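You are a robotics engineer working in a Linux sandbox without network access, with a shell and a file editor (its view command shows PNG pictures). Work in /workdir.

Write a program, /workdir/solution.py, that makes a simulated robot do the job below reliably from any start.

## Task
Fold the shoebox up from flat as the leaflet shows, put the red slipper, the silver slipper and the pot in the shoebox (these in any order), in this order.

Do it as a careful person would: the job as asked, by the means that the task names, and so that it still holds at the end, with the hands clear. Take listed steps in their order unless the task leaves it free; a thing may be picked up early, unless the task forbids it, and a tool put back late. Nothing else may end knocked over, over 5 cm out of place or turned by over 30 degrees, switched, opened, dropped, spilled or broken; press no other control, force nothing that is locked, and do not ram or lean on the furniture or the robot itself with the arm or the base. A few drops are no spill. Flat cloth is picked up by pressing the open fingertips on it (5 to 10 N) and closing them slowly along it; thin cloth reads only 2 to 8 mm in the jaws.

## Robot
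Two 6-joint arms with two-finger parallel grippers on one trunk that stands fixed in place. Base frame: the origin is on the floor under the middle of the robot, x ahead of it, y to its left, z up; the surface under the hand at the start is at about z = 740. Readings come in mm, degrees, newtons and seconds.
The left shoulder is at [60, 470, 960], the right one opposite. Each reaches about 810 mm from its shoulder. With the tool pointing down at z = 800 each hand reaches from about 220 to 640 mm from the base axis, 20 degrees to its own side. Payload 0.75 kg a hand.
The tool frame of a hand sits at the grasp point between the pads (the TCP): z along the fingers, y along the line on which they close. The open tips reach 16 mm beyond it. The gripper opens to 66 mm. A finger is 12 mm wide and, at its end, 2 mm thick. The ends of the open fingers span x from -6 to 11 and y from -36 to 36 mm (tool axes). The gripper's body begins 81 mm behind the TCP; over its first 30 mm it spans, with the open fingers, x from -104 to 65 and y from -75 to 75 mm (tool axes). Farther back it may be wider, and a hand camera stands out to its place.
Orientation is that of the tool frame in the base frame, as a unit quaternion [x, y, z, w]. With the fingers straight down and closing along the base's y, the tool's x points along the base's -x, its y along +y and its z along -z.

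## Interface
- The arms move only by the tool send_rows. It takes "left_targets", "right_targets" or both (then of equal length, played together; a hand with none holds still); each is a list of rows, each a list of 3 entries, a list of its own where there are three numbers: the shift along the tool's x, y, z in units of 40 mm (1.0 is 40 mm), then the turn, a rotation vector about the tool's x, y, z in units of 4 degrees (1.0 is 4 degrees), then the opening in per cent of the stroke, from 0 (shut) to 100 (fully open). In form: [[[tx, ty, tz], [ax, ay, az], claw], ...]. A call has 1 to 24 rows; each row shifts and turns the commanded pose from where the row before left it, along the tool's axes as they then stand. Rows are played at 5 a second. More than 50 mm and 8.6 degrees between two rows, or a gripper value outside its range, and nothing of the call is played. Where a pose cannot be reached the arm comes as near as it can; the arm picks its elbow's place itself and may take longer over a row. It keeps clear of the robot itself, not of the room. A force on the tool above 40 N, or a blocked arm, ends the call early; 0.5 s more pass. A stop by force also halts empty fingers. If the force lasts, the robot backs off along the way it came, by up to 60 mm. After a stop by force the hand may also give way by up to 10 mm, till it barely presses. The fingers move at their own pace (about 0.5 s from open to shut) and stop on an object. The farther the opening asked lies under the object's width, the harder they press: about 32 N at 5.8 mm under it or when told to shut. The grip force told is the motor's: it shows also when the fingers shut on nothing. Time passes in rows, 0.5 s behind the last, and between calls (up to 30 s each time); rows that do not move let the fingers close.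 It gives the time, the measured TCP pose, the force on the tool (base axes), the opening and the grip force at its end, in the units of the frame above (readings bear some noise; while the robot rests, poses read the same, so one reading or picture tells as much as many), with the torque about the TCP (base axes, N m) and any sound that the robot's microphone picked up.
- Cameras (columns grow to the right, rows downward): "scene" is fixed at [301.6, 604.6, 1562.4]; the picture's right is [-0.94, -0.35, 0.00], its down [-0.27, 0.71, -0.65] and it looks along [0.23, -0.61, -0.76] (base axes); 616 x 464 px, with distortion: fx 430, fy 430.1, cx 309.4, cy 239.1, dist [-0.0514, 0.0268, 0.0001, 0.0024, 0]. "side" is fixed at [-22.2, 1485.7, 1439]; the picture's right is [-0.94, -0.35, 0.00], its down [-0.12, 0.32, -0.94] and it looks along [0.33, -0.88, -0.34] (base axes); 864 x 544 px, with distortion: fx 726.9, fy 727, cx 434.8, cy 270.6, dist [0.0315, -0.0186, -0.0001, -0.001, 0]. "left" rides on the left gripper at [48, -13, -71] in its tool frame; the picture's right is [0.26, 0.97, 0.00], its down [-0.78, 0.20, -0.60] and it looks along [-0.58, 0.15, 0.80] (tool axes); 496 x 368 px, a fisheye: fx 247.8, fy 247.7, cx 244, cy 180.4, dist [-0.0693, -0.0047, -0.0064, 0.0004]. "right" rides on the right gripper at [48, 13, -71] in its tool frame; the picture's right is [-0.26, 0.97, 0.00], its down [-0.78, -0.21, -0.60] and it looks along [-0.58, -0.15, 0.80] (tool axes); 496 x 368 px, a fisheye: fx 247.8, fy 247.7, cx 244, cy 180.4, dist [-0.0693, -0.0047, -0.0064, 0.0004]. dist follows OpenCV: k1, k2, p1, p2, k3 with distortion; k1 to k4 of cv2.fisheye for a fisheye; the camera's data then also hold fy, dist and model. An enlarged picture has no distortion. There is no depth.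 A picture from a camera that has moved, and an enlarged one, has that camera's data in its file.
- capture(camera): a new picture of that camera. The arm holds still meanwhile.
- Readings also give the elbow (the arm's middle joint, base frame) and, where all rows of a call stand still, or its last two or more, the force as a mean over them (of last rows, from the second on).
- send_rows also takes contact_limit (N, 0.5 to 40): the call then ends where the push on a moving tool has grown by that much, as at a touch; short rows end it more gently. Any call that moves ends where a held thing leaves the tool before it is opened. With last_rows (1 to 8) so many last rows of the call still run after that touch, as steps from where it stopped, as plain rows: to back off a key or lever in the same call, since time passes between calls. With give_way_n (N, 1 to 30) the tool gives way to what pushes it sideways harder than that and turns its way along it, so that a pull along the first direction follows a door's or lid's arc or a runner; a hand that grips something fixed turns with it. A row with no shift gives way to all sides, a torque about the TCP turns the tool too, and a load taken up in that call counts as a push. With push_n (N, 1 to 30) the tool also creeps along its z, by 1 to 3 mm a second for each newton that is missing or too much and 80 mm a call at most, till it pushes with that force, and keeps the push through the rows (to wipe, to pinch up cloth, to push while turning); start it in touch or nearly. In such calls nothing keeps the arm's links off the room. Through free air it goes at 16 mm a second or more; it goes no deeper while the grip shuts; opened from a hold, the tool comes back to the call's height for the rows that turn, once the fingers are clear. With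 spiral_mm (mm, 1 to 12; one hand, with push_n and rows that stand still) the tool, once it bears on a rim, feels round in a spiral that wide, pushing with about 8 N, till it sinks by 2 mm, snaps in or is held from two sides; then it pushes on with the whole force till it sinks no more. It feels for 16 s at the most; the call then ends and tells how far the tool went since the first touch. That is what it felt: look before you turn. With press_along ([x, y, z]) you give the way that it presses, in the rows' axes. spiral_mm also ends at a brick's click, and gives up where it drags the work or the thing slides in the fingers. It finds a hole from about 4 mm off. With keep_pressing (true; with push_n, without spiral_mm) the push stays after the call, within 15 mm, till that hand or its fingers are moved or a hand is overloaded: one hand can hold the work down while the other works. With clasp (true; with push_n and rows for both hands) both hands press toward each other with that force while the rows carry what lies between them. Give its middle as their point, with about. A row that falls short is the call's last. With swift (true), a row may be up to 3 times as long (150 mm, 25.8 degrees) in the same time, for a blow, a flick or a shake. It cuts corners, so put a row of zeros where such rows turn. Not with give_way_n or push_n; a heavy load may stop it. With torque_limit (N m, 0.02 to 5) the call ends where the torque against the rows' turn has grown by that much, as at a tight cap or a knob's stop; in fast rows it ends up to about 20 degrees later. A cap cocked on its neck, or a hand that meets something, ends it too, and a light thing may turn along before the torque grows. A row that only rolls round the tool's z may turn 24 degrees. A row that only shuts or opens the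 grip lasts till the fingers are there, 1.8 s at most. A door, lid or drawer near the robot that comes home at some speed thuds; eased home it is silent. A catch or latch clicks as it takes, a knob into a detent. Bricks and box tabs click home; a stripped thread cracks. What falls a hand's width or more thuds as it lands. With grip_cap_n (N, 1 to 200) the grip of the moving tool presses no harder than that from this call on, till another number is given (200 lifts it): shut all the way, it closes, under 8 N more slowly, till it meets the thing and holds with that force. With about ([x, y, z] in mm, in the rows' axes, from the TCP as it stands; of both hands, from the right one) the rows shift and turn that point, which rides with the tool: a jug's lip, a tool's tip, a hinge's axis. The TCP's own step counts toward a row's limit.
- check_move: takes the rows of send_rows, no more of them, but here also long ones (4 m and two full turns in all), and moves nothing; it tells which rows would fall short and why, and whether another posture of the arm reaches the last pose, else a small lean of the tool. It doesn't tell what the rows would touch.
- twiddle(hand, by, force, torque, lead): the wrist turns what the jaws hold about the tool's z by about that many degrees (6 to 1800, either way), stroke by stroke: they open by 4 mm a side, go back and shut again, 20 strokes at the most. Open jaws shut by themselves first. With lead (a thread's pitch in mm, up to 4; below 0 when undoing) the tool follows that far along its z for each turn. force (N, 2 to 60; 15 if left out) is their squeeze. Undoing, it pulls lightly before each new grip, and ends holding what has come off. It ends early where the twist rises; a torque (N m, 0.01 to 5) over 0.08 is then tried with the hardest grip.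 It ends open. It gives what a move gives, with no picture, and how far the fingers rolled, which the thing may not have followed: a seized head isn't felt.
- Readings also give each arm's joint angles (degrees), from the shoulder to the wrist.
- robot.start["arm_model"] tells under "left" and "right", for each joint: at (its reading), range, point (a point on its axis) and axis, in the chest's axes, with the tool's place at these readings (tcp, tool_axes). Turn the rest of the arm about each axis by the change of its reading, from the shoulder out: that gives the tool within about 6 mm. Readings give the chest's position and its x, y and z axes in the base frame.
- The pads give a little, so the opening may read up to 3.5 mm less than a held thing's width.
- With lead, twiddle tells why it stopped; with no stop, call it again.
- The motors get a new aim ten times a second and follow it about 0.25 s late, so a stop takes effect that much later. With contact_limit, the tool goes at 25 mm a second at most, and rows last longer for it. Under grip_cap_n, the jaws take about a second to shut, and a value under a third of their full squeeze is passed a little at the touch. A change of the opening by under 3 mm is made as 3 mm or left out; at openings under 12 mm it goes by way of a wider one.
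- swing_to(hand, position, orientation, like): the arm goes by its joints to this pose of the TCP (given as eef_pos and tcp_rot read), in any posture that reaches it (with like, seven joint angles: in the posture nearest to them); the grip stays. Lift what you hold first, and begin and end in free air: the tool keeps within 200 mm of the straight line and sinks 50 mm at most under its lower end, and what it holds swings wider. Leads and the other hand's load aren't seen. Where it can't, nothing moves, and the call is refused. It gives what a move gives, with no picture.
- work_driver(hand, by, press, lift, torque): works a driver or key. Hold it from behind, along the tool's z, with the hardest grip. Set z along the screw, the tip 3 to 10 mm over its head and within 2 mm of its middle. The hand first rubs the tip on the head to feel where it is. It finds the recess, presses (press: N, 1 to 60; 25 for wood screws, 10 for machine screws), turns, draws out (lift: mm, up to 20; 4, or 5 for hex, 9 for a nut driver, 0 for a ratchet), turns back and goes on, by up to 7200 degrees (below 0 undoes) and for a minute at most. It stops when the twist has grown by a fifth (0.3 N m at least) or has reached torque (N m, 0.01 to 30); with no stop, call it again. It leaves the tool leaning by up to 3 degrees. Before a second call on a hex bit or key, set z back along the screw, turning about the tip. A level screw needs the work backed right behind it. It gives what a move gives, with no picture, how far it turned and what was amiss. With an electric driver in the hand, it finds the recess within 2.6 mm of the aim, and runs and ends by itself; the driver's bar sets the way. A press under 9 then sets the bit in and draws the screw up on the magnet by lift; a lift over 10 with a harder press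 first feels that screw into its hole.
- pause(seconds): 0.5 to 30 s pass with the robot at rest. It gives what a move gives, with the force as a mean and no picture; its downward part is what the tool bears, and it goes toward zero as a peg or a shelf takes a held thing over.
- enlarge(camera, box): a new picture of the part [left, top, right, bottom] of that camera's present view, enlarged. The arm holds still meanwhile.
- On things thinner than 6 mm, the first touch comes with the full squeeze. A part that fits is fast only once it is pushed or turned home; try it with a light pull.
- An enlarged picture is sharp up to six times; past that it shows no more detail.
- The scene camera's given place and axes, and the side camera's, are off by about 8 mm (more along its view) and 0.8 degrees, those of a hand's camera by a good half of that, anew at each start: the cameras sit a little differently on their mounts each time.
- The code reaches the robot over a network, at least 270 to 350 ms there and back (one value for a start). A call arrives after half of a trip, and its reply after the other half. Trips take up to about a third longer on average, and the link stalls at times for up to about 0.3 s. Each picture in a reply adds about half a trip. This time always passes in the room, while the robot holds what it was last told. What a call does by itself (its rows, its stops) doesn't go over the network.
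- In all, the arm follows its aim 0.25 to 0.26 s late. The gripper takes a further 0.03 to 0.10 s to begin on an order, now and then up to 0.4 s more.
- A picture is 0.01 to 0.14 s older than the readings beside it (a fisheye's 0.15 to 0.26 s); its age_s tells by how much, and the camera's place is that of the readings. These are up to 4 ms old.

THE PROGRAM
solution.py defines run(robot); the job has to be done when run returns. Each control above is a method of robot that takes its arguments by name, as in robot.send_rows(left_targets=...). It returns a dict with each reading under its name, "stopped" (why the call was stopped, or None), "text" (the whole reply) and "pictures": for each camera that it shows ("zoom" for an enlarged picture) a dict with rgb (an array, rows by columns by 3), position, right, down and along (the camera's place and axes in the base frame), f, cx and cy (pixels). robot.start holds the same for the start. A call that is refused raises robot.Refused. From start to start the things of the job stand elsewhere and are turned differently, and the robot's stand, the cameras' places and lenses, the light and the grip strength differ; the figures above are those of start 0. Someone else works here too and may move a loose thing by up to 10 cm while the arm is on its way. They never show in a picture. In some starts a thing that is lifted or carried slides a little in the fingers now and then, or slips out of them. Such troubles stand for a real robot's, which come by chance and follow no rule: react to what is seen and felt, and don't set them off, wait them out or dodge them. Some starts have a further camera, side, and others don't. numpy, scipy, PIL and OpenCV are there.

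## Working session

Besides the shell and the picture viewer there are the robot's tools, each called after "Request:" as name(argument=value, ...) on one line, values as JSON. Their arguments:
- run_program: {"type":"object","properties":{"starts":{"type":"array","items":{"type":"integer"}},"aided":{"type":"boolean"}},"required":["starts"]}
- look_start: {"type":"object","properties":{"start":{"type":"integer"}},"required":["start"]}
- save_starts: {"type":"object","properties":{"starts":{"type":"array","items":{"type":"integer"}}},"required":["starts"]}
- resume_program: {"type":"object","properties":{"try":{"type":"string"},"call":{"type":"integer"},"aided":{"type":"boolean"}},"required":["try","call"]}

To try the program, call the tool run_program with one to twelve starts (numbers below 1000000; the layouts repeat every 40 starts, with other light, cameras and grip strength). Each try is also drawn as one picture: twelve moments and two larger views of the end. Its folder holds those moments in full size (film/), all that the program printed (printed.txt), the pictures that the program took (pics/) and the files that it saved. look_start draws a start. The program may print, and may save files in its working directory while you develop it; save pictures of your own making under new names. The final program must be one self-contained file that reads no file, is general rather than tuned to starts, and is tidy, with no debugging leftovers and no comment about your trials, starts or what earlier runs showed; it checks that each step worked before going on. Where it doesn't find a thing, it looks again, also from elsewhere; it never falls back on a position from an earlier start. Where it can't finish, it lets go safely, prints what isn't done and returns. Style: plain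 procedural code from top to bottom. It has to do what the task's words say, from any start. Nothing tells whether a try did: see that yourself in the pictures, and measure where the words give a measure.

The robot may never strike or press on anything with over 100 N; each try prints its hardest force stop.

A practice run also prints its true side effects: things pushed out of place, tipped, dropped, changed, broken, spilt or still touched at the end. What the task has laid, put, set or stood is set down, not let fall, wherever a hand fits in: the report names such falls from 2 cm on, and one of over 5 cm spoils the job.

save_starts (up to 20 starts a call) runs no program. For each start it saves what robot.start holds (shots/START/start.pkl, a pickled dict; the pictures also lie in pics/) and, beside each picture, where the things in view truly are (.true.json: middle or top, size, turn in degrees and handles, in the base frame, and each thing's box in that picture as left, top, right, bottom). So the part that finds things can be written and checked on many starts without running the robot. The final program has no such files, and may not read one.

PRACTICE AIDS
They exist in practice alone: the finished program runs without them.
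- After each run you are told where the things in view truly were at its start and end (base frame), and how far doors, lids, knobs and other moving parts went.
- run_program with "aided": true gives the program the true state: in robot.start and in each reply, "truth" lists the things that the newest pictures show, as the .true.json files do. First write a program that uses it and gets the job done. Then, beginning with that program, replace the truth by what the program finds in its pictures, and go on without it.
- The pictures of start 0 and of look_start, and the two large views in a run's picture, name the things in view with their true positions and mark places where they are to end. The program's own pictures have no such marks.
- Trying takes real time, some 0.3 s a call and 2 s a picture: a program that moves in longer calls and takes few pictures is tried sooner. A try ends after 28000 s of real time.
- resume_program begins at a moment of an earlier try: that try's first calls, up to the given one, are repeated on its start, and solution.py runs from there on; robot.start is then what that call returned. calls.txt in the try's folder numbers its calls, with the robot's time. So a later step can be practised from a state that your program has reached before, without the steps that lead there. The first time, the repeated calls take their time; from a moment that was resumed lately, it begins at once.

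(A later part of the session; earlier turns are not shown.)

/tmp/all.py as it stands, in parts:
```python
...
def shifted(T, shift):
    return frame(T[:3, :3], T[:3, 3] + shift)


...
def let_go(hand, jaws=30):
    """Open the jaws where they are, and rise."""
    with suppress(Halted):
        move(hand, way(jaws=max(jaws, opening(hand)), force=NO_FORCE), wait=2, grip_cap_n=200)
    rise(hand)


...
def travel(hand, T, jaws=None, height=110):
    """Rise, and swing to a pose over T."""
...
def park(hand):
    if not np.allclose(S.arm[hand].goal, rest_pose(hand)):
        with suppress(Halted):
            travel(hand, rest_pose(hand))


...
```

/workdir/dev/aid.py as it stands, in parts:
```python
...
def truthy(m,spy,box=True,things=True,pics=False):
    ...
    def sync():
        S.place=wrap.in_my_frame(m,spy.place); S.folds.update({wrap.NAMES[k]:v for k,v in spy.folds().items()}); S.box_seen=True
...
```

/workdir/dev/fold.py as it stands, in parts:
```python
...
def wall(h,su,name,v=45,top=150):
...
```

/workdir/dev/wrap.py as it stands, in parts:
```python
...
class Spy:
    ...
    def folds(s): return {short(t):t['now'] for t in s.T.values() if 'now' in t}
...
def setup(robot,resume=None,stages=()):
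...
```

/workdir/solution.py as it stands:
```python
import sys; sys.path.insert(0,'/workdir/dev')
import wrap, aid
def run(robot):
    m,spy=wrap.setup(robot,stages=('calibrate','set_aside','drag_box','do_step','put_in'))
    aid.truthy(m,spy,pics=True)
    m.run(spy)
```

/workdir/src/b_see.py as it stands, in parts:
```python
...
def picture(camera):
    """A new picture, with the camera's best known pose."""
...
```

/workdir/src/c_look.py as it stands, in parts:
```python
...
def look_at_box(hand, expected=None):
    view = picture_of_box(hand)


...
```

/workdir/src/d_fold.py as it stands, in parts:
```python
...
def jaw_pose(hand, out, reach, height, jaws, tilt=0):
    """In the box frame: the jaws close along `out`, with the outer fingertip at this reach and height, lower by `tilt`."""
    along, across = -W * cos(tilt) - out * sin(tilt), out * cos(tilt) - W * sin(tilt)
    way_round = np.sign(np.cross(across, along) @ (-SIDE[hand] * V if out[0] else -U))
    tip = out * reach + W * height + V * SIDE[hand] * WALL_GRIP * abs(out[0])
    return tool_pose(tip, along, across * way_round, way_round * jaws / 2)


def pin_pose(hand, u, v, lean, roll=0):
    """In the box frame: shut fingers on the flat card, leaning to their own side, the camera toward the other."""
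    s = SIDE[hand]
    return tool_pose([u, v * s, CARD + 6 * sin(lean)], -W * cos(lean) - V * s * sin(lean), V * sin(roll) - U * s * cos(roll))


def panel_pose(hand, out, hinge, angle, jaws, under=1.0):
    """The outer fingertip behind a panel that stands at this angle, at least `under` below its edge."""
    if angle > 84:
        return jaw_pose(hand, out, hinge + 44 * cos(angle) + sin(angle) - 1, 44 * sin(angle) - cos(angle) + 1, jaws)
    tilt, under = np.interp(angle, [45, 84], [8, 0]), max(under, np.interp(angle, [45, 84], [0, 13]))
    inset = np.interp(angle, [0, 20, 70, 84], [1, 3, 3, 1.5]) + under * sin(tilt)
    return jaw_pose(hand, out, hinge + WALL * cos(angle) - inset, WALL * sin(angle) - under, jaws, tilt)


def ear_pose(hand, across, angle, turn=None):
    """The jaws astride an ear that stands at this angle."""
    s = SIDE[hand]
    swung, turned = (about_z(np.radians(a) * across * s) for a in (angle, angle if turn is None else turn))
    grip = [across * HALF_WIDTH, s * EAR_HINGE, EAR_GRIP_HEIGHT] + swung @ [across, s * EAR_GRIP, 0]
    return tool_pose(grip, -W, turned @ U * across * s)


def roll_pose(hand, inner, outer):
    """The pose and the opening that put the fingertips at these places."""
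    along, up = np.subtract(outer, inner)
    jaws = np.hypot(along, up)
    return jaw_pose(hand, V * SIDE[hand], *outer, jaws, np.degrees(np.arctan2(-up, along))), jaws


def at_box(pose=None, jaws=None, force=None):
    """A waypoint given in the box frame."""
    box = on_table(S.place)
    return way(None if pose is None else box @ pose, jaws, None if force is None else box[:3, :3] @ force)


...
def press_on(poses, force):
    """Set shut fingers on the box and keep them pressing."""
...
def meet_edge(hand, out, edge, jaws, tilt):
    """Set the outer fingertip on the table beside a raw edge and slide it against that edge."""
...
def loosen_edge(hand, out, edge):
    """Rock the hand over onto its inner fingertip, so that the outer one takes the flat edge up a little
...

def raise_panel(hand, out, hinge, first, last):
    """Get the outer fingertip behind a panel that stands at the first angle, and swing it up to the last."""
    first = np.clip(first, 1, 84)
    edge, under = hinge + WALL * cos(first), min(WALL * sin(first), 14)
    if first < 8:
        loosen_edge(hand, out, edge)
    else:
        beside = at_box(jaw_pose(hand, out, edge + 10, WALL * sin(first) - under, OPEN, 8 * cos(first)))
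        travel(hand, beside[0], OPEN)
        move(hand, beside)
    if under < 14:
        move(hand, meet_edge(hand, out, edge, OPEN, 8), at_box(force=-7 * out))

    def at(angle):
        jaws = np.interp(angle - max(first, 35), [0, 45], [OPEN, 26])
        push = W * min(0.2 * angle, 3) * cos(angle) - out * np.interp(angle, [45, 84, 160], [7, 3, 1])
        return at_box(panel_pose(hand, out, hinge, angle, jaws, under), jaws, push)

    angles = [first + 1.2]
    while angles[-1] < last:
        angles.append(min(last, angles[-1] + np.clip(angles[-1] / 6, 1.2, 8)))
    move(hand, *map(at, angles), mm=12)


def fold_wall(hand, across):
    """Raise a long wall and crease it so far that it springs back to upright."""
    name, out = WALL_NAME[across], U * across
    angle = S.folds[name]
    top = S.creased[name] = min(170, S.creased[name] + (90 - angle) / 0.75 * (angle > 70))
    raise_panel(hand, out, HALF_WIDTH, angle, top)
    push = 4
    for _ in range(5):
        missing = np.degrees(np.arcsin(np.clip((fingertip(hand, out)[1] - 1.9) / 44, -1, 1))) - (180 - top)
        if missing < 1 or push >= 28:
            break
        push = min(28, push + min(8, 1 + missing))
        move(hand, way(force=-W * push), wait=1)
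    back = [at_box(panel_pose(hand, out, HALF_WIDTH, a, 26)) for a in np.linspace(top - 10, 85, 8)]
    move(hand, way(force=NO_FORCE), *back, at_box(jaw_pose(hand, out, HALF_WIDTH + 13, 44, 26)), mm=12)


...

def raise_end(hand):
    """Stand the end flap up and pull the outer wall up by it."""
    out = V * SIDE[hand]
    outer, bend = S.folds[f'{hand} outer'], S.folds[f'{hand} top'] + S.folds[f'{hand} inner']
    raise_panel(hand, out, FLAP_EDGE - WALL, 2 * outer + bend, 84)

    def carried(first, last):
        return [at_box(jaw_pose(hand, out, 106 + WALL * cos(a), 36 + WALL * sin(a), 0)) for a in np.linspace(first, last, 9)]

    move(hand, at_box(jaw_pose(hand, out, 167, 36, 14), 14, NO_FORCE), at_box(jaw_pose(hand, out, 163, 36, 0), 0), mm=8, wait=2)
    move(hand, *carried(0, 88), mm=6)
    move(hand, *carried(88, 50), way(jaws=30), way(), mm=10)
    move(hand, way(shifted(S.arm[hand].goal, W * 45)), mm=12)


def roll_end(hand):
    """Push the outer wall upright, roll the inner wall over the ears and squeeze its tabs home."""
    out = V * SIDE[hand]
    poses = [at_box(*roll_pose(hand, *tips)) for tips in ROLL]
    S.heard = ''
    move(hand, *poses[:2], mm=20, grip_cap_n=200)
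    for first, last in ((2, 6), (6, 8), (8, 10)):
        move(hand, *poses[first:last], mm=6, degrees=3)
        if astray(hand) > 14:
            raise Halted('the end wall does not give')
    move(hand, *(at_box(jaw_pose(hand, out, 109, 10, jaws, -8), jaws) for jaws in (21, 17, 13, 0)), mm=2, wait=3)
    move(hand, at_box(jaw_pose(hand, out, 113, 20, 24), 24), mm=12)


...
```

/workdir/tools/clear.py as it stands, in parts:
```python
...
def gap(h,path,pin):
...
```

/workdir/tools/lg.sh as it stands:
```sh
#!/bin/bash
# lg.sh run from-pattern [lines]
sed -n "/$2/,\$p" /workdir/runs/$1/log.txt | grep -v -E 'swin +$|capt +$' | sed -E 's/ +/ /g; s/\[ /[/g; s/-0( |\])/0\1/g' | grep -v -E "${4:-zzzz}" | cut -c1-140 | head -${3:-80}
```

```bash
cd /workdir; grep -E '^[<>]|STOP|click' runs/038_start39/log.txt | cut -c1-170 | head -60; tools/lg.sh 038_start39 '> do_step the right end' 40
```

```text
> calibrate  @2 [411 -17 -1.3] 
< calibrate @43 ->  est [403.6 -18.4  -1.1] [411 -17 -1.3] 
> set_aside red slipper @54 [411 -17 -1.3] 
< set_aside @58 -> None est [403.6 -18.4  -1.1] [411 -17 -1.3] 
> set_aside silver slipper @58 [411 -17 -1.3] 
< set_aside @72 -> None est [403.6 -18.4  -1.1] [411 -17 -1.3] 
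> set_aside pot @72 [411 -17 -1.3] 
< set_aside @76 -> None est [403.6 -18.4  -1.1] [411 -17 -1.3] 
> do_step the back wall @76 [411 -17 -1.3] 
> drag_box [390. -40. -20.] @76 [411 -17 -1.3] 
< drag_box @84 -> None est [390. -40. -20.] [404 -39 -17.0] LWT=1 RWT=1
< do_step @113 -> None est [394.  -42.7 -18.2] [402 -41 -18.3] BW=88 LBE=-35 RBE=-35 LWT=1 RWT=1
> do_step the front wall @113 [402 -41 -18.3] BW=88 LBE=-35 RBE=-35 LWT=1 RWT=1
< do_step @142 -> None est [396.2 -43.7 -18.8] [404 -42 -19.0] FW=88 BW=88 LFE=-34 LBE=-35 RFE=-34 RBE=-35 LWT=1 RWT=1
> do_step the left front ear @142 [404 -42 -19.0] FW=88 BW=88 LFE=-34 LBE=-35 RFE=-34 RBE=-35 LWT=1 RWT=1
< do_step @160 -> None est [393.6 -43.5 -17.5] [401 -42 -17.7] FW=89 BW=87 LFE=81 LBE=-34 RFE=-34 RBE=-35 LWT=1
> do_step the left back ear @160 [401 -42 -17.7] FW=89 BW=87 LFE=81 LBE=-34 RFE=-34 RBE=-35 LWT=1
> drag_box [360. -10.  10.] @160 [401 -42 -17.7] FW=89 BW=87 LFE=81 LBE=-34 RFE=-34 RBE=-35 LWT=1
< drag_box @170 -> None est [360. -10.  10.] [377 -7 5.9] FW=88 BW=87 LFE=80 LBE=-34 RFE=-34 RBE=-35 LWT=1 RWT=1
< do_step @194 -> None est [368.1  -8.    6.2] [376 -6 6.1] FW=88 BW=88 LFE=80 LBE=80 RFE=-34 RBE=-34 LWT=1 RWT=1
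> do_step the right front ear @194 [376 -6 6.1] FW=88 BW=88 LFE=80 LBE=80 RFE=-34 RBE=-34 LWT=1 RWT=1
< do_step @216 -> None est [365.3  -9.2   5.1] [373 -8 4.9] FW=90 BW=88 LFE=80 LBE=80 RFE=81 RBE=-34 LWT=1 RWT=1
> do_step the right back ear @216 [373 -8 4.9] FW=90 BW=88 LFE=80 LBE=80 RFE=81 RBE=-34 LWT=1 RWT=1
< do_step @229 -> None est [364.3  -9.4   4.5] [372 -8 4.3] FW=90 BW=89 LFE=80 LBE=80 RFE=81 RBE=79 LWT=1 RWT=1
> do_step the right end wall @229 [372 -8 4.3] FW=90 BW=89 LFE=80 LBE=80 RFE=81 RBE=79 LWT=1 RWT=1
#249 471s roll_end:933  R[0 4 3] F[4 5 1] o24.5/1 FW=83 BW=83 RWT=42 RIW=118 STOP stopped in row 9 (right hand): the held thing left the tool; the commanded pose is now t
< do_step @271 HALTED the right end wall does not stay folded [371 -9 3.5] FW=84 BW=84 LFE=80 LBE=80 RFE=84 RBE=84 ROW=51 RWT=28 RIW=74
> do_step the right end wall @276 [372 -10 3.7] FW=84 BW=84 LFE=80 LBE=80 RFE=84 RBE=83 ROW=50 RWT=28 RIW=74
< do_step @310 HALTED the right end wall does not stay folded [371 -10 2.8] FW=85 BW=85 LFE=80 LBE=79 RFE=84 RBE=84 ROW=51 RWT=29 RIW=75
> do_step the right end wall @315 [372 -11 2.8] FW=85 BW=85 LFE=80 LBE=79 RFE=84 RBE=84 ROW=51 RWT=29 RIW=75
< do_step @349 HALTED the right end wall does not stay folded [369 -12 1.8] FW=84 BW=84 LFE=80 LBE=79 RFE=84 RBE=84 ROW=51 RWT=30 RIW=75
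> do_step the right end wall @354 [369 -12 1.7] FW=84 BW=84 LFE=80 LBE=79 RFE=84 RBE=84 ROW=51 RWT=30 RIW=75
< do_step @388 HALTED the right end wall does not stay folded [368 -14 0.8] FW=85 BW=85 LFE=80 LBE=79 RFE=84 RBE=84 ROW=51 RWT=30 RIW=75
> do_step the right end wall @393 [368 -15 0.6] FW=85 BW=85 LFE=80 LBE=79 RFE=84 RBE=84 ROW=51 RWT=30 RIW=75
< do_step @427 HALTED the right end wall does not stay folded [365 -16 -0.8] FW=85 BW=85 LFE=80 LBE=79 RFE=84 RBE=84 ROW=51 RWT=30 RIW=76
> do_step the right end wall @229 [372 -8 4.3] FW=90 BW=89 LFE=80 LBE=80 RFE=81 RBE=79 LWT=1 RWT=1
#232 424s loosen_edge:851 R[0 0 0] F[8 6 0] o61.8/0 
#234 428s meet_edge:840 R[-1 1 0] F[2 1 3] o61.8/0 
#235 431s meet_edge:841 R[-1 1 0] F[-5 -10 9] o63.1/4 
#236 434s loosen_edge:854 R[-1 2 0] F[-6 -12 10] o62.5/3 [372_-8_4.2] RWT=2 RIW=2 
#237 435s loosen_edge:855 R[-1 1 0] F[6 5 -5] o65.9/0 RWT=1 RIW=1 
#238 436s meet_edge:840 R[-1 1 0] F[7 5 -5] o65.9/0 
#239 439s meet_edge:841 R[1 0 0] F[-5 -12 13] o65.9/0 
#240 440s raise_panel:869 R[0 1 0] F[3 0 2] o65.9/0 
#241 446s raise_panel:879 R[1 2 1] F[-5 -8 2] o26.2/0 [372_-7_4.7] ROW=8 RWT=21 RIW=56 
#242 448s raise_end:920 R[2 -1 0] F[6 5 -2] o0.9/27 ROW=1 RWT=20 RIW=69 
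#243 452s raise_end:921 R[2 -1 1] F[-5 -10 4] o0.9/27 FW=84 BW=82 RFE=89 RBE=88 ROW=83 RWT=2 RIW=6 
#244 455s raise_end:922 R[0 0 -1] F[7 7 -2] o29.8/0 RFE=81 RBE=79 ROW=42 RWT=8 RIW=29 
#245 457s raise_end:923 R[1 -1 -1] F[0 0 -5] o29.8/0 FW=83 ROW=39 RIW=28 
#246 460s roll_end:931 R[-1 -2 -1] F[1 0 3] o59.9/0 
#247 465s roll_end:933 R[1 0 1] F[-5 -6 3] o53.8/0 FW=82 BW=80 RFE=92 RBE=92 ROW=91 RWT=20 RIW=63 
#248 467s roll_end:933 R[0 4 3] F[-6 -6 4] o39.3/1 BW=81 RFE=90 RBE=90 ROW=90 RIW=107 
#249 471s roll_end:933 R[0 4 3] F[4 5 1] o24.5/1 FW=83 BW=83 RWT=42 RIW=118 STOP stopped in row 9 (right hand): the held thing left the tool
#250 472s roll_end:933 L[-3 1 -2] F[-4 3 22] o3.0/0 FW=84 BW=84 RIW=119 
#251 473s roll_end:933 R[0 2 0] F[-1 -2 3] o24.3/0 RWT=41 RIW=122 
#252 476s roll_end:936 R[-4 5 -4] F[8 16 -2] o6.1/26 [371_-8_3.8] RWT=54 RIW=126 
#253 477s roll_end:937 R[-1 0 -3] F[5 9 -4] o24.1/1 RWT=43 RIW=122 
#254 479s picture_of_box:733 R[0 0 -2] F[0 0 -4] o23.9/0 RFE=83 RBE=83 ROW=51 RWT=26 RIW=73 
#255 481s picture_of_box:733 R[1 0 -1] F[1 1 -4] o65.7/0 
#259 485s fold_end:945 R[0 0 -1] F[5 2 -2] o59.9/0 
#261 489s roll_end:931 R[0 -1 0] F[0 0 4] o59.9/0 [371_-8_3.9] 
#262 495s roll_end:933 R[2 0 -1] F[-6 -5 2] o54.1/0 FW=83 BW=83 RFE=88 RBE=88 ROW=83 
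#263 498s roll_end:933 R[1 1 1] F[-5 -5 2] o39.5/0 [371_-8_3.8] FW=84 BW=84 RFE=89 RBE=89 ROW=86 RWT=32 RIW=99 
#264 500s roll_end:933 R[0 1 1] F[-6 -7 3] o23.8/0 [371_-8_3.9] RFE=90 RBE=90 ROW=90 RWT=41 RIW=122 
#265 503s roll_end:936 R[-1 6 -1] F[8 16 -8] o6.7/13 [371_-9_3.7] RWT=54 RIW=126 
#266 504s roll_end:937 R[-1 0 0] F[6 8 -4] o23.8/0 [371_-9_3.5] RWT=44 RIW=120 
#267 507s picture_of_box:733 R[0 1 -1] F[1 0 -4] o23.6/0 RFE=84 RBE=84 ROW=51 RWT=28 RIW=74 
#268 508s picture_of_box:733 R[0 2 2] F[0 -1 -4] o65.9/0 
< do_step @271 HALTED the right end wall does not stay folded [371 -9 3.5] FW=84 BW=84 LFE=80 LBE=80 RFE=84 RBE=84 ROW=51 RWT=28 RIW=74
#272 512s let_go:340 R[0 0 -1] F[7 4 -1] o65.9/0 
#273 514s let_go:340 L[-2 -2 -1] F[-3 3 7] o3.0/0 [373_-10_3.6] 
#274 517s let_go:341 L[-1 0 -5] F[-1 2 -5] o3.0/0 [372_-10_3.7] ROW=50 
#275 519s attempt:1220 swin [372_-10_3.8] RBE=83 
#276 521s attempt:1220 swin [372_-10_3.7] 
> do_step the right end wall @276 [372 -10 3.7] FW=84 BW=84 LFE=80 LBE=80 RFE=84 RBE=83 ROW=50 RWT=28 RIW=74
```

```bash
cd /workdir; grep -n -A45 'def .*roll' dev/fold.py | head -120
```

```text
80:def roll(h):
81-    s=SIDE[h]; n=V*s; B=box()
82-    def L(a,b):
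83-        d=np.subtract(b,a); o=np.hypot(*d); return (hand(B,h,n,n*a[0]+W*a[1],o,np.degrees(np.arctan2(-d[1],d[0])),finger=-1),o)
84-    H(h,[L((175,135),(220,95)),L((175,72),(220,32))],mm=20,tag='pre')
85-    for a,b in (((135,70),(180,30)),((97,70),(142,30)),((75,72),(120,36)),((60,68),(107.5,40)),((62,50),(107.5,34)),((70,30),(107.5,24)),((82,18),(107.5,17)),((94,16),(107.5,16))):
86-        H(h,L(a,b),mm=6,deg=3,tag=f'roll{a}')
87-    H(h,(None,0),hold=3,tag='squeeze'); H(h,(None,20),hold=2,tag='open'); H(h,sh(S.goal[h],[0,0,100]),mm=12,tag='up')
88-def crease(h,su,tops=(150,156,162),v=55,F=12):
89-    s=SIDE[h]; n=U*su; off=V*s*v; B=box()
90-    def L(t): return (hand(B,h,n,n*(76+44*cd(t)+sd(t))+off+W*(1+44*sd(t)-cd(t)+3),4,0,20),4)
91-    T=sh(L(75)[0],B[:3,:3]@n*8); travel(h,T,4,z=100); H(h,T,mm=15,quiet=True); t0=75
92-    for top in tops:
93-        H(h,[L(x) for x in np.linspace(t0,top,8)],mm=10,tag=f'arc{top}'); H(h,(None,None,[0,0,-F]),tag='press')
94-        H(h,[(None,None,Z)]+[L(x) for x in np.linspace(top,75,6)],mm=12,tag='back')
95-    H(h,[sh(L(75)[0],B[:3,:3]@n*5),sh(L(75)[0],B[:3,:3]@n*5+[0,0,50])],mm=12,quiet=True)
96-def ear(h,su,top=160,r=50,z=40):
97-    s=SIDE[h]; B=box(); a0=now(h[0].upper()+'FB'[su>0]+'E')
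98-    def L(p,out=0,z=z,turn=None):
99-        R=rz(np.radians(p)*su*s); Q=R if turn is None else rz(np.radians(turn)*su*s)
100-        return tipP(B,np.array([su*76,s*103.4,z])+R@[su*out,s*r,0],DOWN,Q@[su*s,0,0],0)
101-    T=L(a0,turn=max(a0,-15)); travel(h,T,50,z=90); H(h,T,mm=15,quiet=True); H(h,(L(max(a0,-15)),0),hold=2,mm=8,grip_cap_n=200,tag='pinch')
102-    for t0,t1 in ((0,80),(80,top)): H(h,[L(x,1) for x in np.linspace(t0,t1,9)],mm=10,deg=8,tag=f'ear{t1:.0f}')
103-    H(h,[L(x,1) for x in np.linspace(top,100,7)]+[(L(92),24),(None,24),L(92,1,80)],mm=14,deg=8,tag='back')
104-def raise_end(h,top=88):
105-    s=SIDE[h]; n=V*s; B=box(); o=max(20,S.r[h+'_opening']-2)
106-    H(h,[(hand(B,h,n,n*d+W*z,o),o) for d,z in ((212,32),(204,42),(194,48))],mm=5,tag='break',grip_cap_n=200)
107-    H(h,[(hand(B,h,n,n*d+W*z,oo),oo) for d,z,oo in ((182,44,35),(172,40,25),(167,36,14))],mm=8,tag='stand')
108-    def C(t,o=0): return (hand(B,h,n,n*(106+57*cd(t))+W*(36+57*sd(t)),0),o)
109-    H(h,C(0),hold=2,tag='pinch')
110-    for t0,t1 in ((0,45),(45,top)): H(h,[C(x) for x in np.linspace(t0,t1,5)],mm=6,tag=f'carry{t1}')
111-    H(h,[C(x) for x in np.linspace(top,50,4)]+[(None,30),(None,30),sh(C(50)[0],[0,0,45])],mm=10,tag='free')
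112:def roll(h):
113-    s=SIDE[h]; n=V*s; B=box()
114-    def L(a,b):
115-        d=np.subtract(b,a); o=np.hypot(*d); return (hand(B,h,n,n*a[0]+W*a[1],o,np.degrees(np.arctan2(-d[1],d[0])),finger=-1),o)
116-    H(h,[L((175,135),(220,95)),L((175,72),(220,32))],mm=20,tag='pre')
117-    for a,b in (((135,74),(180,30)),((97,74),(142,30)),((75,74),(120,36)),((62,66),(108.5,38)),((64,50),(108.5,32)),((70,34),(108,24)),((82,20),(107.5,18)),((94,16),(107.5,16))):
118-        r=H(h,L(a,b),mm=6,deg=3,tag=f'roll{a}')
119-        if r['stopped'] or np.linalg.norm(here(h)[:3,3]-S.goal[h][:3,3])>12: return
120-    H(h,(None,0),hold=3,tag='squeeze'); H(h,(None,20),hold=2,tag='open'); H(h,sh(S.goal[h],[0,0,100]),mm=12,tag='up')
```

```bash
cd /workdir; grep -l -i click runs/0[23]*/printed.txt runs/0[23]*/log.txt 2>/dev/null; for r in 030 031 032; do echo == $r; cut -c1-190 runs/${r}_start39/printed.txt | tail -32; done; sed -n 120,160p dev/fold.py
```

```text
== 030
== 031
== 032
    H(h,(None,0),hold=3,tag='squeeze'); H(h,(None,20),hold=2,tag='open'); H(h,sh(S.goal[h],[0,0,100]),mm=12,tag='up')
```

```bash
cd /workdir; ls runs/032_start39 runs/031_start39 | head -40; for r in 030 031 032; do echo == $r; cat runs/${r}_start39/log*.txt 2>/dev/null | cut -c1-200 | tail -24; done; cat runs/032_start39/solution.py 2>/dev/null | tail -30
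```

```text
runs/031_start39:
calls.txt
film
film.png
log.txt
pics
pics.pkl
printed.txt
rec.pkl
solution.py

runs/032_start39:
calls.txt
film
film.png
log.txt
pics
pics.pkl
printed.txt
rec.pkl
solution.py
== 030
#109 pin R[2 0 4] F[-6 -7 18] o2 [392, 45] -88/0 FW=81 BW=76 LFE=-5 LBE=-1 RFE=-5 RBE=-1  
#113 arc150 L[-3 -1  3] F[-11  10  12] o3 [393, 45] -89/0 FW=148 BW=76 LFE=-18 LBE=-1 RFE=-18 RBE=-1 ROW=1  
#114 press L[-2 -1 -0] F[-3  3 13] o4 [393, 44] -89/0 FW=152 BW=76 LFE=-30 LBE=-1 RFE=-30 RBE=-1 ROW=1  
#115 back L[ 1 -2  1] F[ 6 -6 -4] o4 [394, 45] -89/0 FW=92 BW=76 LFE=-13 RFE=-13 RBE=-1 ROW=1  
#116 arc156 L[-4 -2  4] F[-14  13  15] o3 [394, 44] -89/0 FW=151 BW=76 LFE=-27 LBE=-1 RFE=-27 RBE=-1 ROW=1  
#117 press L[-3 -2 -0] F[-10   6  12] o4 [394, 44] -89/0 FW=157 BW=76 LFE=-51 LBE=-1 RFE=-51 RBE=-1 ROW=1  
#118 back L[ 2 -1  0] F[ 6 -6 -4] o4 [394, 44] -89/0 FW=92 BW=76 LFE=-26 RFE=-26 RBE=-1 ROW=1  
#119 arc162 L[-4 -2  5] F[-15  14  16] o3 [395, 44] -89/0 FW=155 BW=76 LFE=-43 LBE=-1 RFE=-43 RBE=-1 ROW=1  
#120 press L[-2 -2 -1] F[-4  4 13] o5 [395, 44] -89/0 FW=162 BW=76 LFE=-72 LBE=-1 RFE=-72 RBE=-1 ROW=1  
#121 back L[ 1 -1  1] F[ 6 -6 -4] o4 [395, 44] -89/0 FW=94 BW=76 LFE=-36 RFE=-36 RBE=-1 ROW=1  
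#126 arc162 L[10  0 10] F[ 6  0 10] o4 [395, 44] -89/0 FW=94 BW=144 LFE=-36 LBE=-11 RFE=-36 RBE=-11  
#127 press L[8 1 7] F[ 8 -2 14] o4 [395, 44] -89/0 FW=94 BW=150 LFE=-36 LBE=-25 RFE=-36 RBE=-25  
#128 back L[ 0  1 -1] F[-10   6   1] o4 [395, 44] -89/0 FW=94 BW=89 LBE=-14 RFE=-36 RBE=-14  
#130 cap scene box[395, 44, 741] -89/0 FW=94 BW=85 LFE=-36 LBE=-14 RBE=-14
#131 cap left box[395, 44, 741] -89/0 FW=94 BW=85 LFE=-36 LBE=-14 RFE=-36 RBE=-14
== 031
#
      -0.1 z-0.3 o47 A0.5/0.2/-0.0;
      -0.0 z1.0 o47 A1.0/0.2/-0.0;
      -5.1 z22.4 o47 A-0.0/11.6/12.6;
#183 break L[2 2 1] F[-4  6  0] o46 [400, 49] -90/0 FW=86 BW=86 LFE=78 LBE=84 RFE=-36 RBE=-14 LOW=2 LWT=41 LIW=16  
#184 stand L[ 1  2 -1] F[-1  2  4] o14 [400, 49] -90/0 FW=86 BW=86 LFE=78 LBE=84 RFE=-36 RBE=-14 LOW=5 LWT=65 LIW=14  
#185 pinch L[ 1  1 -1] F[ 5 -5 -0] o1 [400, 49] -90/0 FW=86 BW=86 LFE=78 LBE=84 RFE=-36 RBE=-14 LOW=5 LWT=73 LIW=12  
#186 carry45 L[ 0 -2 -2] F[  1  -1 -10] o1 [399, 49] -89/0 FW=85 BW=85 LFE=84 LBE=84 RFE=-36 RBE=-14 LOW=49 LWT=34 LIW=6  
#187 carry88 L[ 0  3 -4] F[-8  9 -3] o1 [399, 50, 742] -89/1 FW=86 BW=84 LFE=89 LBE=89 RFE=-36 RBE=-14 LOW=84 LWT=9 LIW=-3 ROW=1  
#188 free L[ 2 -0  1] F[-1  1 -5] o30 [399, 50] -89/0 FW=86 BW=84 LFE=83 LBE=84 RFE=-36 RBE=-14 LOW=40 LWT=30 LIW=4 ROW=1  
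#189 pre L[1 0 2] F[ 2 -1  2] o60 [399, 50] -89/0 FW=86 BW=84 LFE=83 LBE=84 RFE=-36 RBE=-14 LOW=40 LWT=30 LIW=4 ROW=1  
#190 roll(135, 74) L[1 0 0] F[-7  3  3] o63 [399, 50] -89/0 FW=85 BW=84 LFE=85 LBE=84 RFE=-36 RBE=-14 LOW=56 LWT=38 LIW=5 ROW=1  
#191 roll(97, 74) L[1 1 1] F[-5  4  4] o63 [399, 50] -89/0 FW=85 BW=82 LFE=89 LBE=88 RFE=-36 RBE=-14 LOW=82 LWT=47 LIW=7 ROW=1  
#192 roll(75, 74) L[1 1 2] F[-2  2 -4] o59 [399, 50] -89/0 FW=85 BW=83 LFE=90 LBE=92 RFE=-36 RBE=-14 LOW=90 LWT=52 LIW=8 ROW=1  
#193 roll(62, 66) L[2 0 2] F[-6  5  3] o53 [399, 50] -89/0 FW=85 BW=83 LFE=90 LBE=93 RFE=-36 RBE=-14 LOW=90 LWT=66 LIW=12 ROW=1  
#194 roll(64, 50) L[ 2 -1  2] F[-6  5  3] o48 [399, 50] -89/0 FW=85 BW=85 LFE=90 LBE=93 RFE=-36 RBE=-14 LOW=90 LWT=84 LIW=14 ROW=1  
#195 roll(70, 34) L[ 2 -0  3] F[-7  7  4] o37 [399, 50] -89/0 FW=86 BW=86 LFE=90 LBE=91 RFE=-36 RBE=-14 LOW=90 LWT=103 LIW=20 ROW=1  
#196 roll(82, 20) L[3 0 3] F[-6  7  5] o24 [399, 50] -89/0 FW=86 BW=86 LFE=90 LBE=90 RFE=-36 RBE=-14 LOW=90 LWT=104 LIW=49 ROW=1  
#197 roll(94, 16) L[ 3 -3  5] F[-5  6  5] o17 [399, 49] -89/0 FW=86 BW=86 LFE=90 LBE=90 RFE=-36 RBE=-14 LOW=90 LWT=103 LIW=58 ROW=1  
#198 squeeze L[ 3 -3  5] F[-6  7  6] o16 [399, 50] -89/0 FW=86 BW=86 LFE=90 LBE=90 RFE=-36 RBE=-14 LOW=90 LWT=102 LIW=60 ROW=1  
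#199 open L[ 2 -2  2] F[-5  5  3] o20 [399, 50] -89/0 FW=86 BW=86 LFE=90 LBE=90 RFE=-36 RBE=-14 LOW=89 LWT=100 LIW=62 ROW=1  
#200 up L[ 0 -2  2] F[-2  2 -4] o20 [399, 49] -89/0 FW=86 BW=86 LFE=85 LBE=85 RFE=-36 RBE=-14 LOW=51 LWT=59 LIW=33  
#201 cap scene box[399, 49, 741] -89/0 FW=86 BW=86 LFE=85 LBE=85 RFE=-36 RBE=-14 LOW=51 LWT=59 LIW=33
#202 cap left box[399, 50, 741] -89/0 FW=86 BW=86 LFE=85 LBE=85 RFE=-36 RBE=-14 LOW=51 LWT=59 LIW=33
== 032
#197 low L[ 2 -1  2] F[-6  7  4] o24 [399, 50] -89/0 FW=86 BW=86 LFE=90 LBE=90 RFE=-36 RBE=-14 LOW=90 LWT=104 LIW=57 ROW=1  
#198 close20 L[0 0 0] F[-4  5 -0] o20 [400, 50] -89/0 FW=86 BW=86 LFE=90 LBE=90 RFE=-36 RBE=-14 LOW=89 LWT=88 LIW=80 ROW=0 STOP stopped in row 3 (left hand): the held thing left the tool; the commande
       0.7 [  2.4 109.6  12.2] [ 2.3 90.   9.4]
#199 close16 L[0 0 0] F[-5  5  0] o14 [400, 50, 743] -90/1 FW=86 BW=86 LFE=90 LBE=90 RFE=-36 RBE=-14 LOW=90 LWT=79 LIW=93 ROW=1 STOP stopped in row 3 (left hand): the held thing left the tool; the com
       4.5 [  3.4 108.   15.7] [ 3.5 94.  13.9]
#200 close12 L[0 0 0] F[-4  4  0] o13 [398, 48] -90/0 FW=86 BW=86 LFE=90 LBE=90 RFE=-36 RBE=-14 LOW=90 LWT=76 LIW=97 STOP stopped in row 5 (left hand): the held thing left the tool; the commanded pose
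       3.5 [  1.6 106.9  13.4] [ 1.7 93.9 11.7]
#201 close8 L[ 1 -3  2] F[ 5 -6  0] o8 [398, 47] -90/0 FW=86 BW=86 LFE=90 LBE=90 RFE=-36 RBE=-14 LOW=90 LWT=86 LIW=94  
       1.5 [  1.3 105.9  11.7] [ 1.3 98.4 10.7]
#202 close4 L[ 3 -4  8] F[ 7 -8 -6] o6 [399, 49, 745] -90/2 FW=88 BW=86 LFE=90 LBE=90 RFE=-35 RBE=-14 LOW=90 LWT=87 LIW=93 ROW=2  
       11.1 [  3.2 105.7  18.4] [ 3.1 99.7 17.7]
#203 close0 L[ 3 -5  9] F[  7 -10  -6] o6 [399, 49, 745] -90/2 FW=88 BW=86 LFE=90 LBE=90 RFE=-35 RBE=-14 LOW=90 LWT=87 LIW=94 ROW=2  
       26.6 [  2.7 106.2  19.8] [  2.7 100.6  19.1]
#204 cap left box[399, 49, 746] -90/2 FW=88 BW=86 LFE=90 LBE=90 RBE=-14 LOW=90 LWT=87 LIW=94 ROW=2
#205 open L[ 4 -4 10] F[ 7 -8 -4] o20 [399, 50] -90/0 FW=88 BW=86 LFE=90 LBE=90 RBE=-14 LOW=90 LWT=87 LIW=92 ROW=1  
#206 up L[ 0 -4 10] F[-0  2 -5] o20 [399, 50] -90/0 FW=88 BW=86 LFE=90 LBE=90 RBE=-14 LOW=90 LWT=87 LIW=92 ROW=1  
#207 cap scene box[399, 50, 741] -90/0 FW=88 BW=86 LFE=90 LBE=90 RBE=-14 LOW=90 LWT=87 LIW=92 ROW=1
#208 cap left box[399, 50, 741] -90/0 FW=88 BW=86 LFE=90 LBE=90 RBE=-14 LOW=90 LWT=87 LIW=92 ROW=1
import sys,time; sys.path.insert(0,'/workdir/dev')
from fold import *
def run(robot):
    start(robot,resume=('/workdir/runs/031_start39',196))
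    h='left'; n=V; B=box()
    def L(o,tilt,d,z): return (hand(B,h,n,n*d+W*z,o,tilt),o)
    H(h,L(25,-8,109.5,10),mm=4,deg=3,tag='low')
    for o in (20,16,12,8,4,0):
        r=H(h,L(o,-8,109,10),mm=2,hold=1,tag=f'close{o}'); log('      ',r['left_finger_force'],*outer(h,B,n))
    cap('left')
    H(h,(None,20),hold=2,tag='open'); H(h,sh(S.goal[h],[0,0,100]),mm=12,tag='up')
    cap('scene'); cap('left')
```

```bash
cd /workdir; cp src/d_fold.py /tmp/d_fold_v2.py; python - <<'EOF'
p='/workdir/src/d_fold.py'; s=open(p).read()
a=s.index("def panel_pose"); b=s.index("def ear_pose")
s=s[:a]+'''def panel_pose(hand, out, hinge, angle, jaws, length=WALL, under=1.0):
    """The outer fingertip behind a panel that stands at this angle, at least `under` below its edge."""
    if angle > 84:
        return jaw_pose(hand, out, hinge + (length - 13) * cos(angle) + sin(angle) - 1, (length - 13) * sin(angle) - cos(angle) + 1, jaws)
    tilt, under = np.interp(angle, [45, 84], [8, 0]), max(under, np.interp(angle, [45, 84], [0, 13]))
    inset = np.interp(angle, [0, 20, 70, 84], [1, 3, 3, 1.5]) + under * sin(tilt)
    return jaw_pose(hand, out, hinge + length * cos(angle) - inset, length * sin(angle) - under, jaws, tilt)


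'''+s[b:]
a=s.index("def raise_panel"); b=s.index("def fold_wall")
s=s[:a]+'''def raise_panel(hand, out, hinge, first, last, length=WALL):
    """Get the outer fingertip behind a panel that stands at the first angle, and swing it up to the last."""
    scale = WALL / length
    first = np.clip(first, scale, 84)
    edge, height = hinge + length * cos(first), length * sin(first)
    if height < 8:
        loosen_edge(hand, out, edge)
    else:
        beside = at_box(jaw_pose(hand, out, edge + 10, max(0, height - 14), OPEN, 8 * cos(first)))
        travel(hand, beside[0], OPEN, max(110, height + 20))
        move(hand, beside)
    if height < 14:
        move(hand, meet_edge(hand, out, edge, OPEN, 8), at_box(force=-7 * out))

    def at(angle):
        jaws = np.interp(angle - max(first, 35), [0, 45], [OPEN, 26])
        inward = np.interp(angle, [2, 8, 45, 84, 160], [7, 3 + 4 * scale, 3 + 4 * scale, 3, 1])
        push = W * min(0.2 * angle, 3 * scale) * cos(angle) - out * inward
        return at_box(panel_pose(hand, out, hinge, angle, jaws, length, min(height, 14)), jaws, push)

    angles = [first + 1.2 * scale]
    while angles[-1] < last:
        angles.append(min(last, angles[-1] + np.clip(angles[-1] / 6, 1.2 * scale, 8 * scale)))
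    move(hand, *map(at, angles), mm=12)


'''+s[b:]
a=s.index("def raise_end"); b=s.index("def roll_end")
s=s[:a]+'''def raise_end(hand):
    """Swing the whole end up against the long walls, and crease its flap over the top of the outer wall."""
    out = V * SIDE[hand]
    raise_panel(hand, out, HALF_LENGTH, S.folds[f'{hand} outer'], 90, FLAP_EDGE - HALF_LENGTH)
    arc = [at_box(shifted(panel_pose(hand, out, HALF_LENGTH, a, 26), W * WALL), force=-4 * out * sin(a)) for a in range(100, 161, 10)]
    move(hand, *arc, way(force=NO_FORCE), *arc[-3:0:-2], at_box(jaw_pose(hand, out, 150, 125, 26), force=NO_FORCE), mm=12)


def pull_end(hand):
    """Stand a creased end flap up and pull the outer wall up by it."""
    out = V * SIDE[hand]
    outer, bend = S.folds[f'{hand} outer'], S.folds[f'{hand} top'] + S.folds[f'{hand} inner']
    raise_panel(hand, out, FLAP_EDGE - WALL, 2 * outer + bend, 84)

    def carried(first, last):
        return [at_box(jaw_pose(hand, out, 106 + WALL * cos(a), 36 + WALL * sin(a), 0)) for a in np.linspace(first, last, 9)]

    move(hand, at_box(jaw_pose(hand, out, 167, 36, 14), 14, NO_FORCE), at_box(jaw_pose(hand, out, 163, 36, 0), 0), mm=8, wait=2)
    move(hand, *carried(0, 88), mm=6)
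    move(hand, *carried(88, 50), way(jaws=30), way(), mm=10)
    move(hand, way(shifted(S.arm[hand].goal, W * 45)), mm=12)


'''+s[b:]
open(p,'w').write(s)
EOF
cat > /tmp/c1.py <<'EOF'
import sys; sys.path.insert(0,'/workdir/tools')
from clear import *
h='left'; U,V,W=np.eye(3); pin=m.pin_pose('right',0,50,17)
print(gap(h,[(m.shifted(m.panel_pose(h,V,105.7,a,26),W*57),26) for a in range(100,161,10)],pin))
EOF
python /tmp/c1.py
cat > solution.py <<'EOF'
import sys; sys.path.insert(0,'/workdir/dev')
import wrap, aid, numpy as np
from wrap import log
def run(robot):
    m,spy=wrap.setup(robot,resume=('038_start39',229),stages=('raise_end','pull_end','roll_end'))
    aid.truthy(m,spy,pics=True); S=m.S; U,V,W=np.eye(3); way,at_box=m.way,m.at_box
    m.picture('scene'); m.sync()
    mv=m.move
    def move(hand,*w,**k):
        if len(w)>5:
            for i in range(0,len(w),3): mv(hand,*w[i:i+3],**k)
        else: mv(hand,*w,**k)
    m.move=move
    m.raise_end('right'); m.roll_end('right'); m.look_at_box('right')
    m.move=mv
    m.park('left'); m.press_on({'right':m.pin_pose('right',0,50,17)},20); m.look_at_box('left')
    h='left'; out=V
    m.pull_end(h)
    poses=[at_box(*m.roll_pose(h,*t)) for t in m.ROLL]
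    mv(h,*poses[:2],mm=20,grip_cap_n=200); mv(h,*poses[2:9],mm=6,degrees=3)
    mv(h,at_box(m.jaw_pose(h,out,109,16,25,-4),25),mm=4,degrees=3)
    mv(h,*(at_box(m.jaw_pose(h,out,109,16,j,-4),j) for j in (21,17,13)),mm=2)
    for cap in (8,12,16,22):
        mv(h,at_box(m.jaw_pose(h,out,107.5,16,6,0),0),wait=3,grip_cap_n=cap)
        for f in (10,18,26):
            try: mv(h,way(force=-W*f),wait=1)
            except m.Halted: pass
        mv(h,way(force=0*W),way(jaws=13),at_box(m.jaw_pose(h,out,109,16,13,0)),wait=1)
    m.let_go(h); m.look_at_box(h)
EOF
```

```text
(36, 6, 'rail', 'cam')
```

Request:
resume_program(try="038_start39", call=229, aided=true)

```text
start 39: the program ran to its end; ended at 600 s after 94 calls; force stops 0; side effects: shoebox is still touched; picture: runs/039_start39/film.png
truly, at the start (base frame, mm): shoebox middle [411.0, -17.0, 741.0], turned -91.0 degrees; red slipper middle [403.0, 336.0, 758.0], turned -56.0 degrees; shoebox inside top [415.0, -17.0, 742.0], turned -91.0 degrees; silver slipper middle [327.0, -298.0, 758.0], turned 14.0 degrees; pot middle [534.0, -286.0, 759.0], turned -86.0 degrees; shoebox left front ear middle [311.0, 123.0, 741.0], turned to 0.0 degrees (shut 90.0, open 0.0); shoebox right front ear middle [305.0, -152.0, 741.0], turned to 0.0 degrees (shut 90.0, open 0.0); shoebox right outer wall middle [408.0, -152.0, 741.0], turned to 0.0 degrees (shut 90.0, open 0.0); shoebox right wall top middle [407.0, -182.0, 741.0], turned to 0.0 degrees (shut 90.0, open 0.0); shoebox front wall middle [307.0, -15.0, 741.0], turned to 0.0 degrees (shut 90.0, open 0.0); shoebox right inner wall middle [407.0, -213.0, 741.0], turned to 0.0 degrees (shut 90.0, open 0.0); shoebox left outer wall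 middle [414.0, 117.0, 741.0], turned to 0.0 degrees (shut 90.0, open 0.0); shoebox left wall top middle [415.0, 148.0, 741.0], turned to 0.0 degrees (shut 90.0, open 0.0); shoebox left inner wall middle [416.0, 178.0, 741.0], turned to 0.0 degrees (shut 90.0, open 0.0); shoebox right back ear middle [511.0, -157.0, 741.0], turned to 0.0 degrees (shut 90.0, open 0.0); shoebox left back ear middle [517.0, 118.0, 741.0], turned to 0.0 degrees (shut 90.0, open 0.0)
truly, at the end (base frame, mm): shoebox middle [368.0, -18.0, 741.0], turned -85.0 degrees; red slipper middle [403.0, 336.0, 758.0], turned -56.0 degrees; shoebox inside top [372.0, -18.0, 742.0], turned -85.0 degrees; silver slipper middle [309.0, -364.0, 758.0], turned 13.0 degrees; pot middle [534.0, -286.0, 759.0], turned -86.0 degrees; shoebox right front ear middle [332.0, -129.0, 771.0], turned to 83.0 degrees (shut 90.0, open 0.0); shoebox right back ear middle [422.0, -122.0, 771.0], turned to 83.0 degrees (shut 90.0, open 0.0); shoebox right outer wall middle [378.0, -143.0, 762.0], turned to 48.3 degrees (shut 90.0, open 0.0); shoebox right inner wall middle [378.0, -135.0, 799.0], turned to 56.4 degrees (shut 90.0, open 0.0); shoebox front wall middle [289.0, -25.0, 769.0], turned to 84.3 degrees (shut 90.0, open 0.0); shoebox back wall middle [447.0, -12.0, 769.0], turned to 84.3 degrees (shut 90.0, open 0.0); shoebox right wall top middle [380.0, -161.0, 786.0], turned to 53.7 degrees (shut 90.0, open 0.0); shoebox left inner wall middle [358.0, 97.0, 801.0], turned to 75.1 degrees (shut 90.0, open 0.0); shoebox left wall top middle [356.0, 123.0, 788.0], turned to 30.5 degrees (shut 90.0, open 0.0); shoebox left front ear middle [314.0, 85.0, 771.0], turned to 83.7 degrees (shut 90.0, open 0.0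); shoebox left back ear middle [404.0, 92.0, 771.0], turned to 83.7 degrees (shut 90.0, open 0.0)
truly, parts that move: shoebox left front ear turns from 90 (shut) to 0 (open) degrees: 0 at the start, -71.4 to 126 on the way, 83.7 at the end; shoebox right front ear turns from 90 (shut) to 0 (open) degrees: 0 at the start, -71.4 to 132.4 on the way, 83 at the end; shoebox right outer wall turns from 90 (shut) to 0 (open) degrees: 0 at the start, -0.1 to 92.8 on the way, 48.3 at the end; shoebox right wall top turns from 90 (shut) to 0 (open) degrees: 0 at the start, 0 to 103 on the way, 53.7 at the end; shoebox front wall turns from 90 (shut) to 0 (open) degrees: 0 at the start, 0 to 161.9 on the way, 84.3 at the end; shoebox right inner wall turns from 90 (shut) to 0 (open) degrees: 0 at the start, 0 to 107.4 on the way, 56.4 at the end; shoebox left outer wall turns from 90 (shut) to 0 (open) degrees: 0 at the start, -0.1 to 90.5 on the way, 51.3 at the end; shoebox left wall top turns from 90 (shut) to 0 (open) degrees: 0 at the start, 0 to 55 on the way, 30.5 at the end
```

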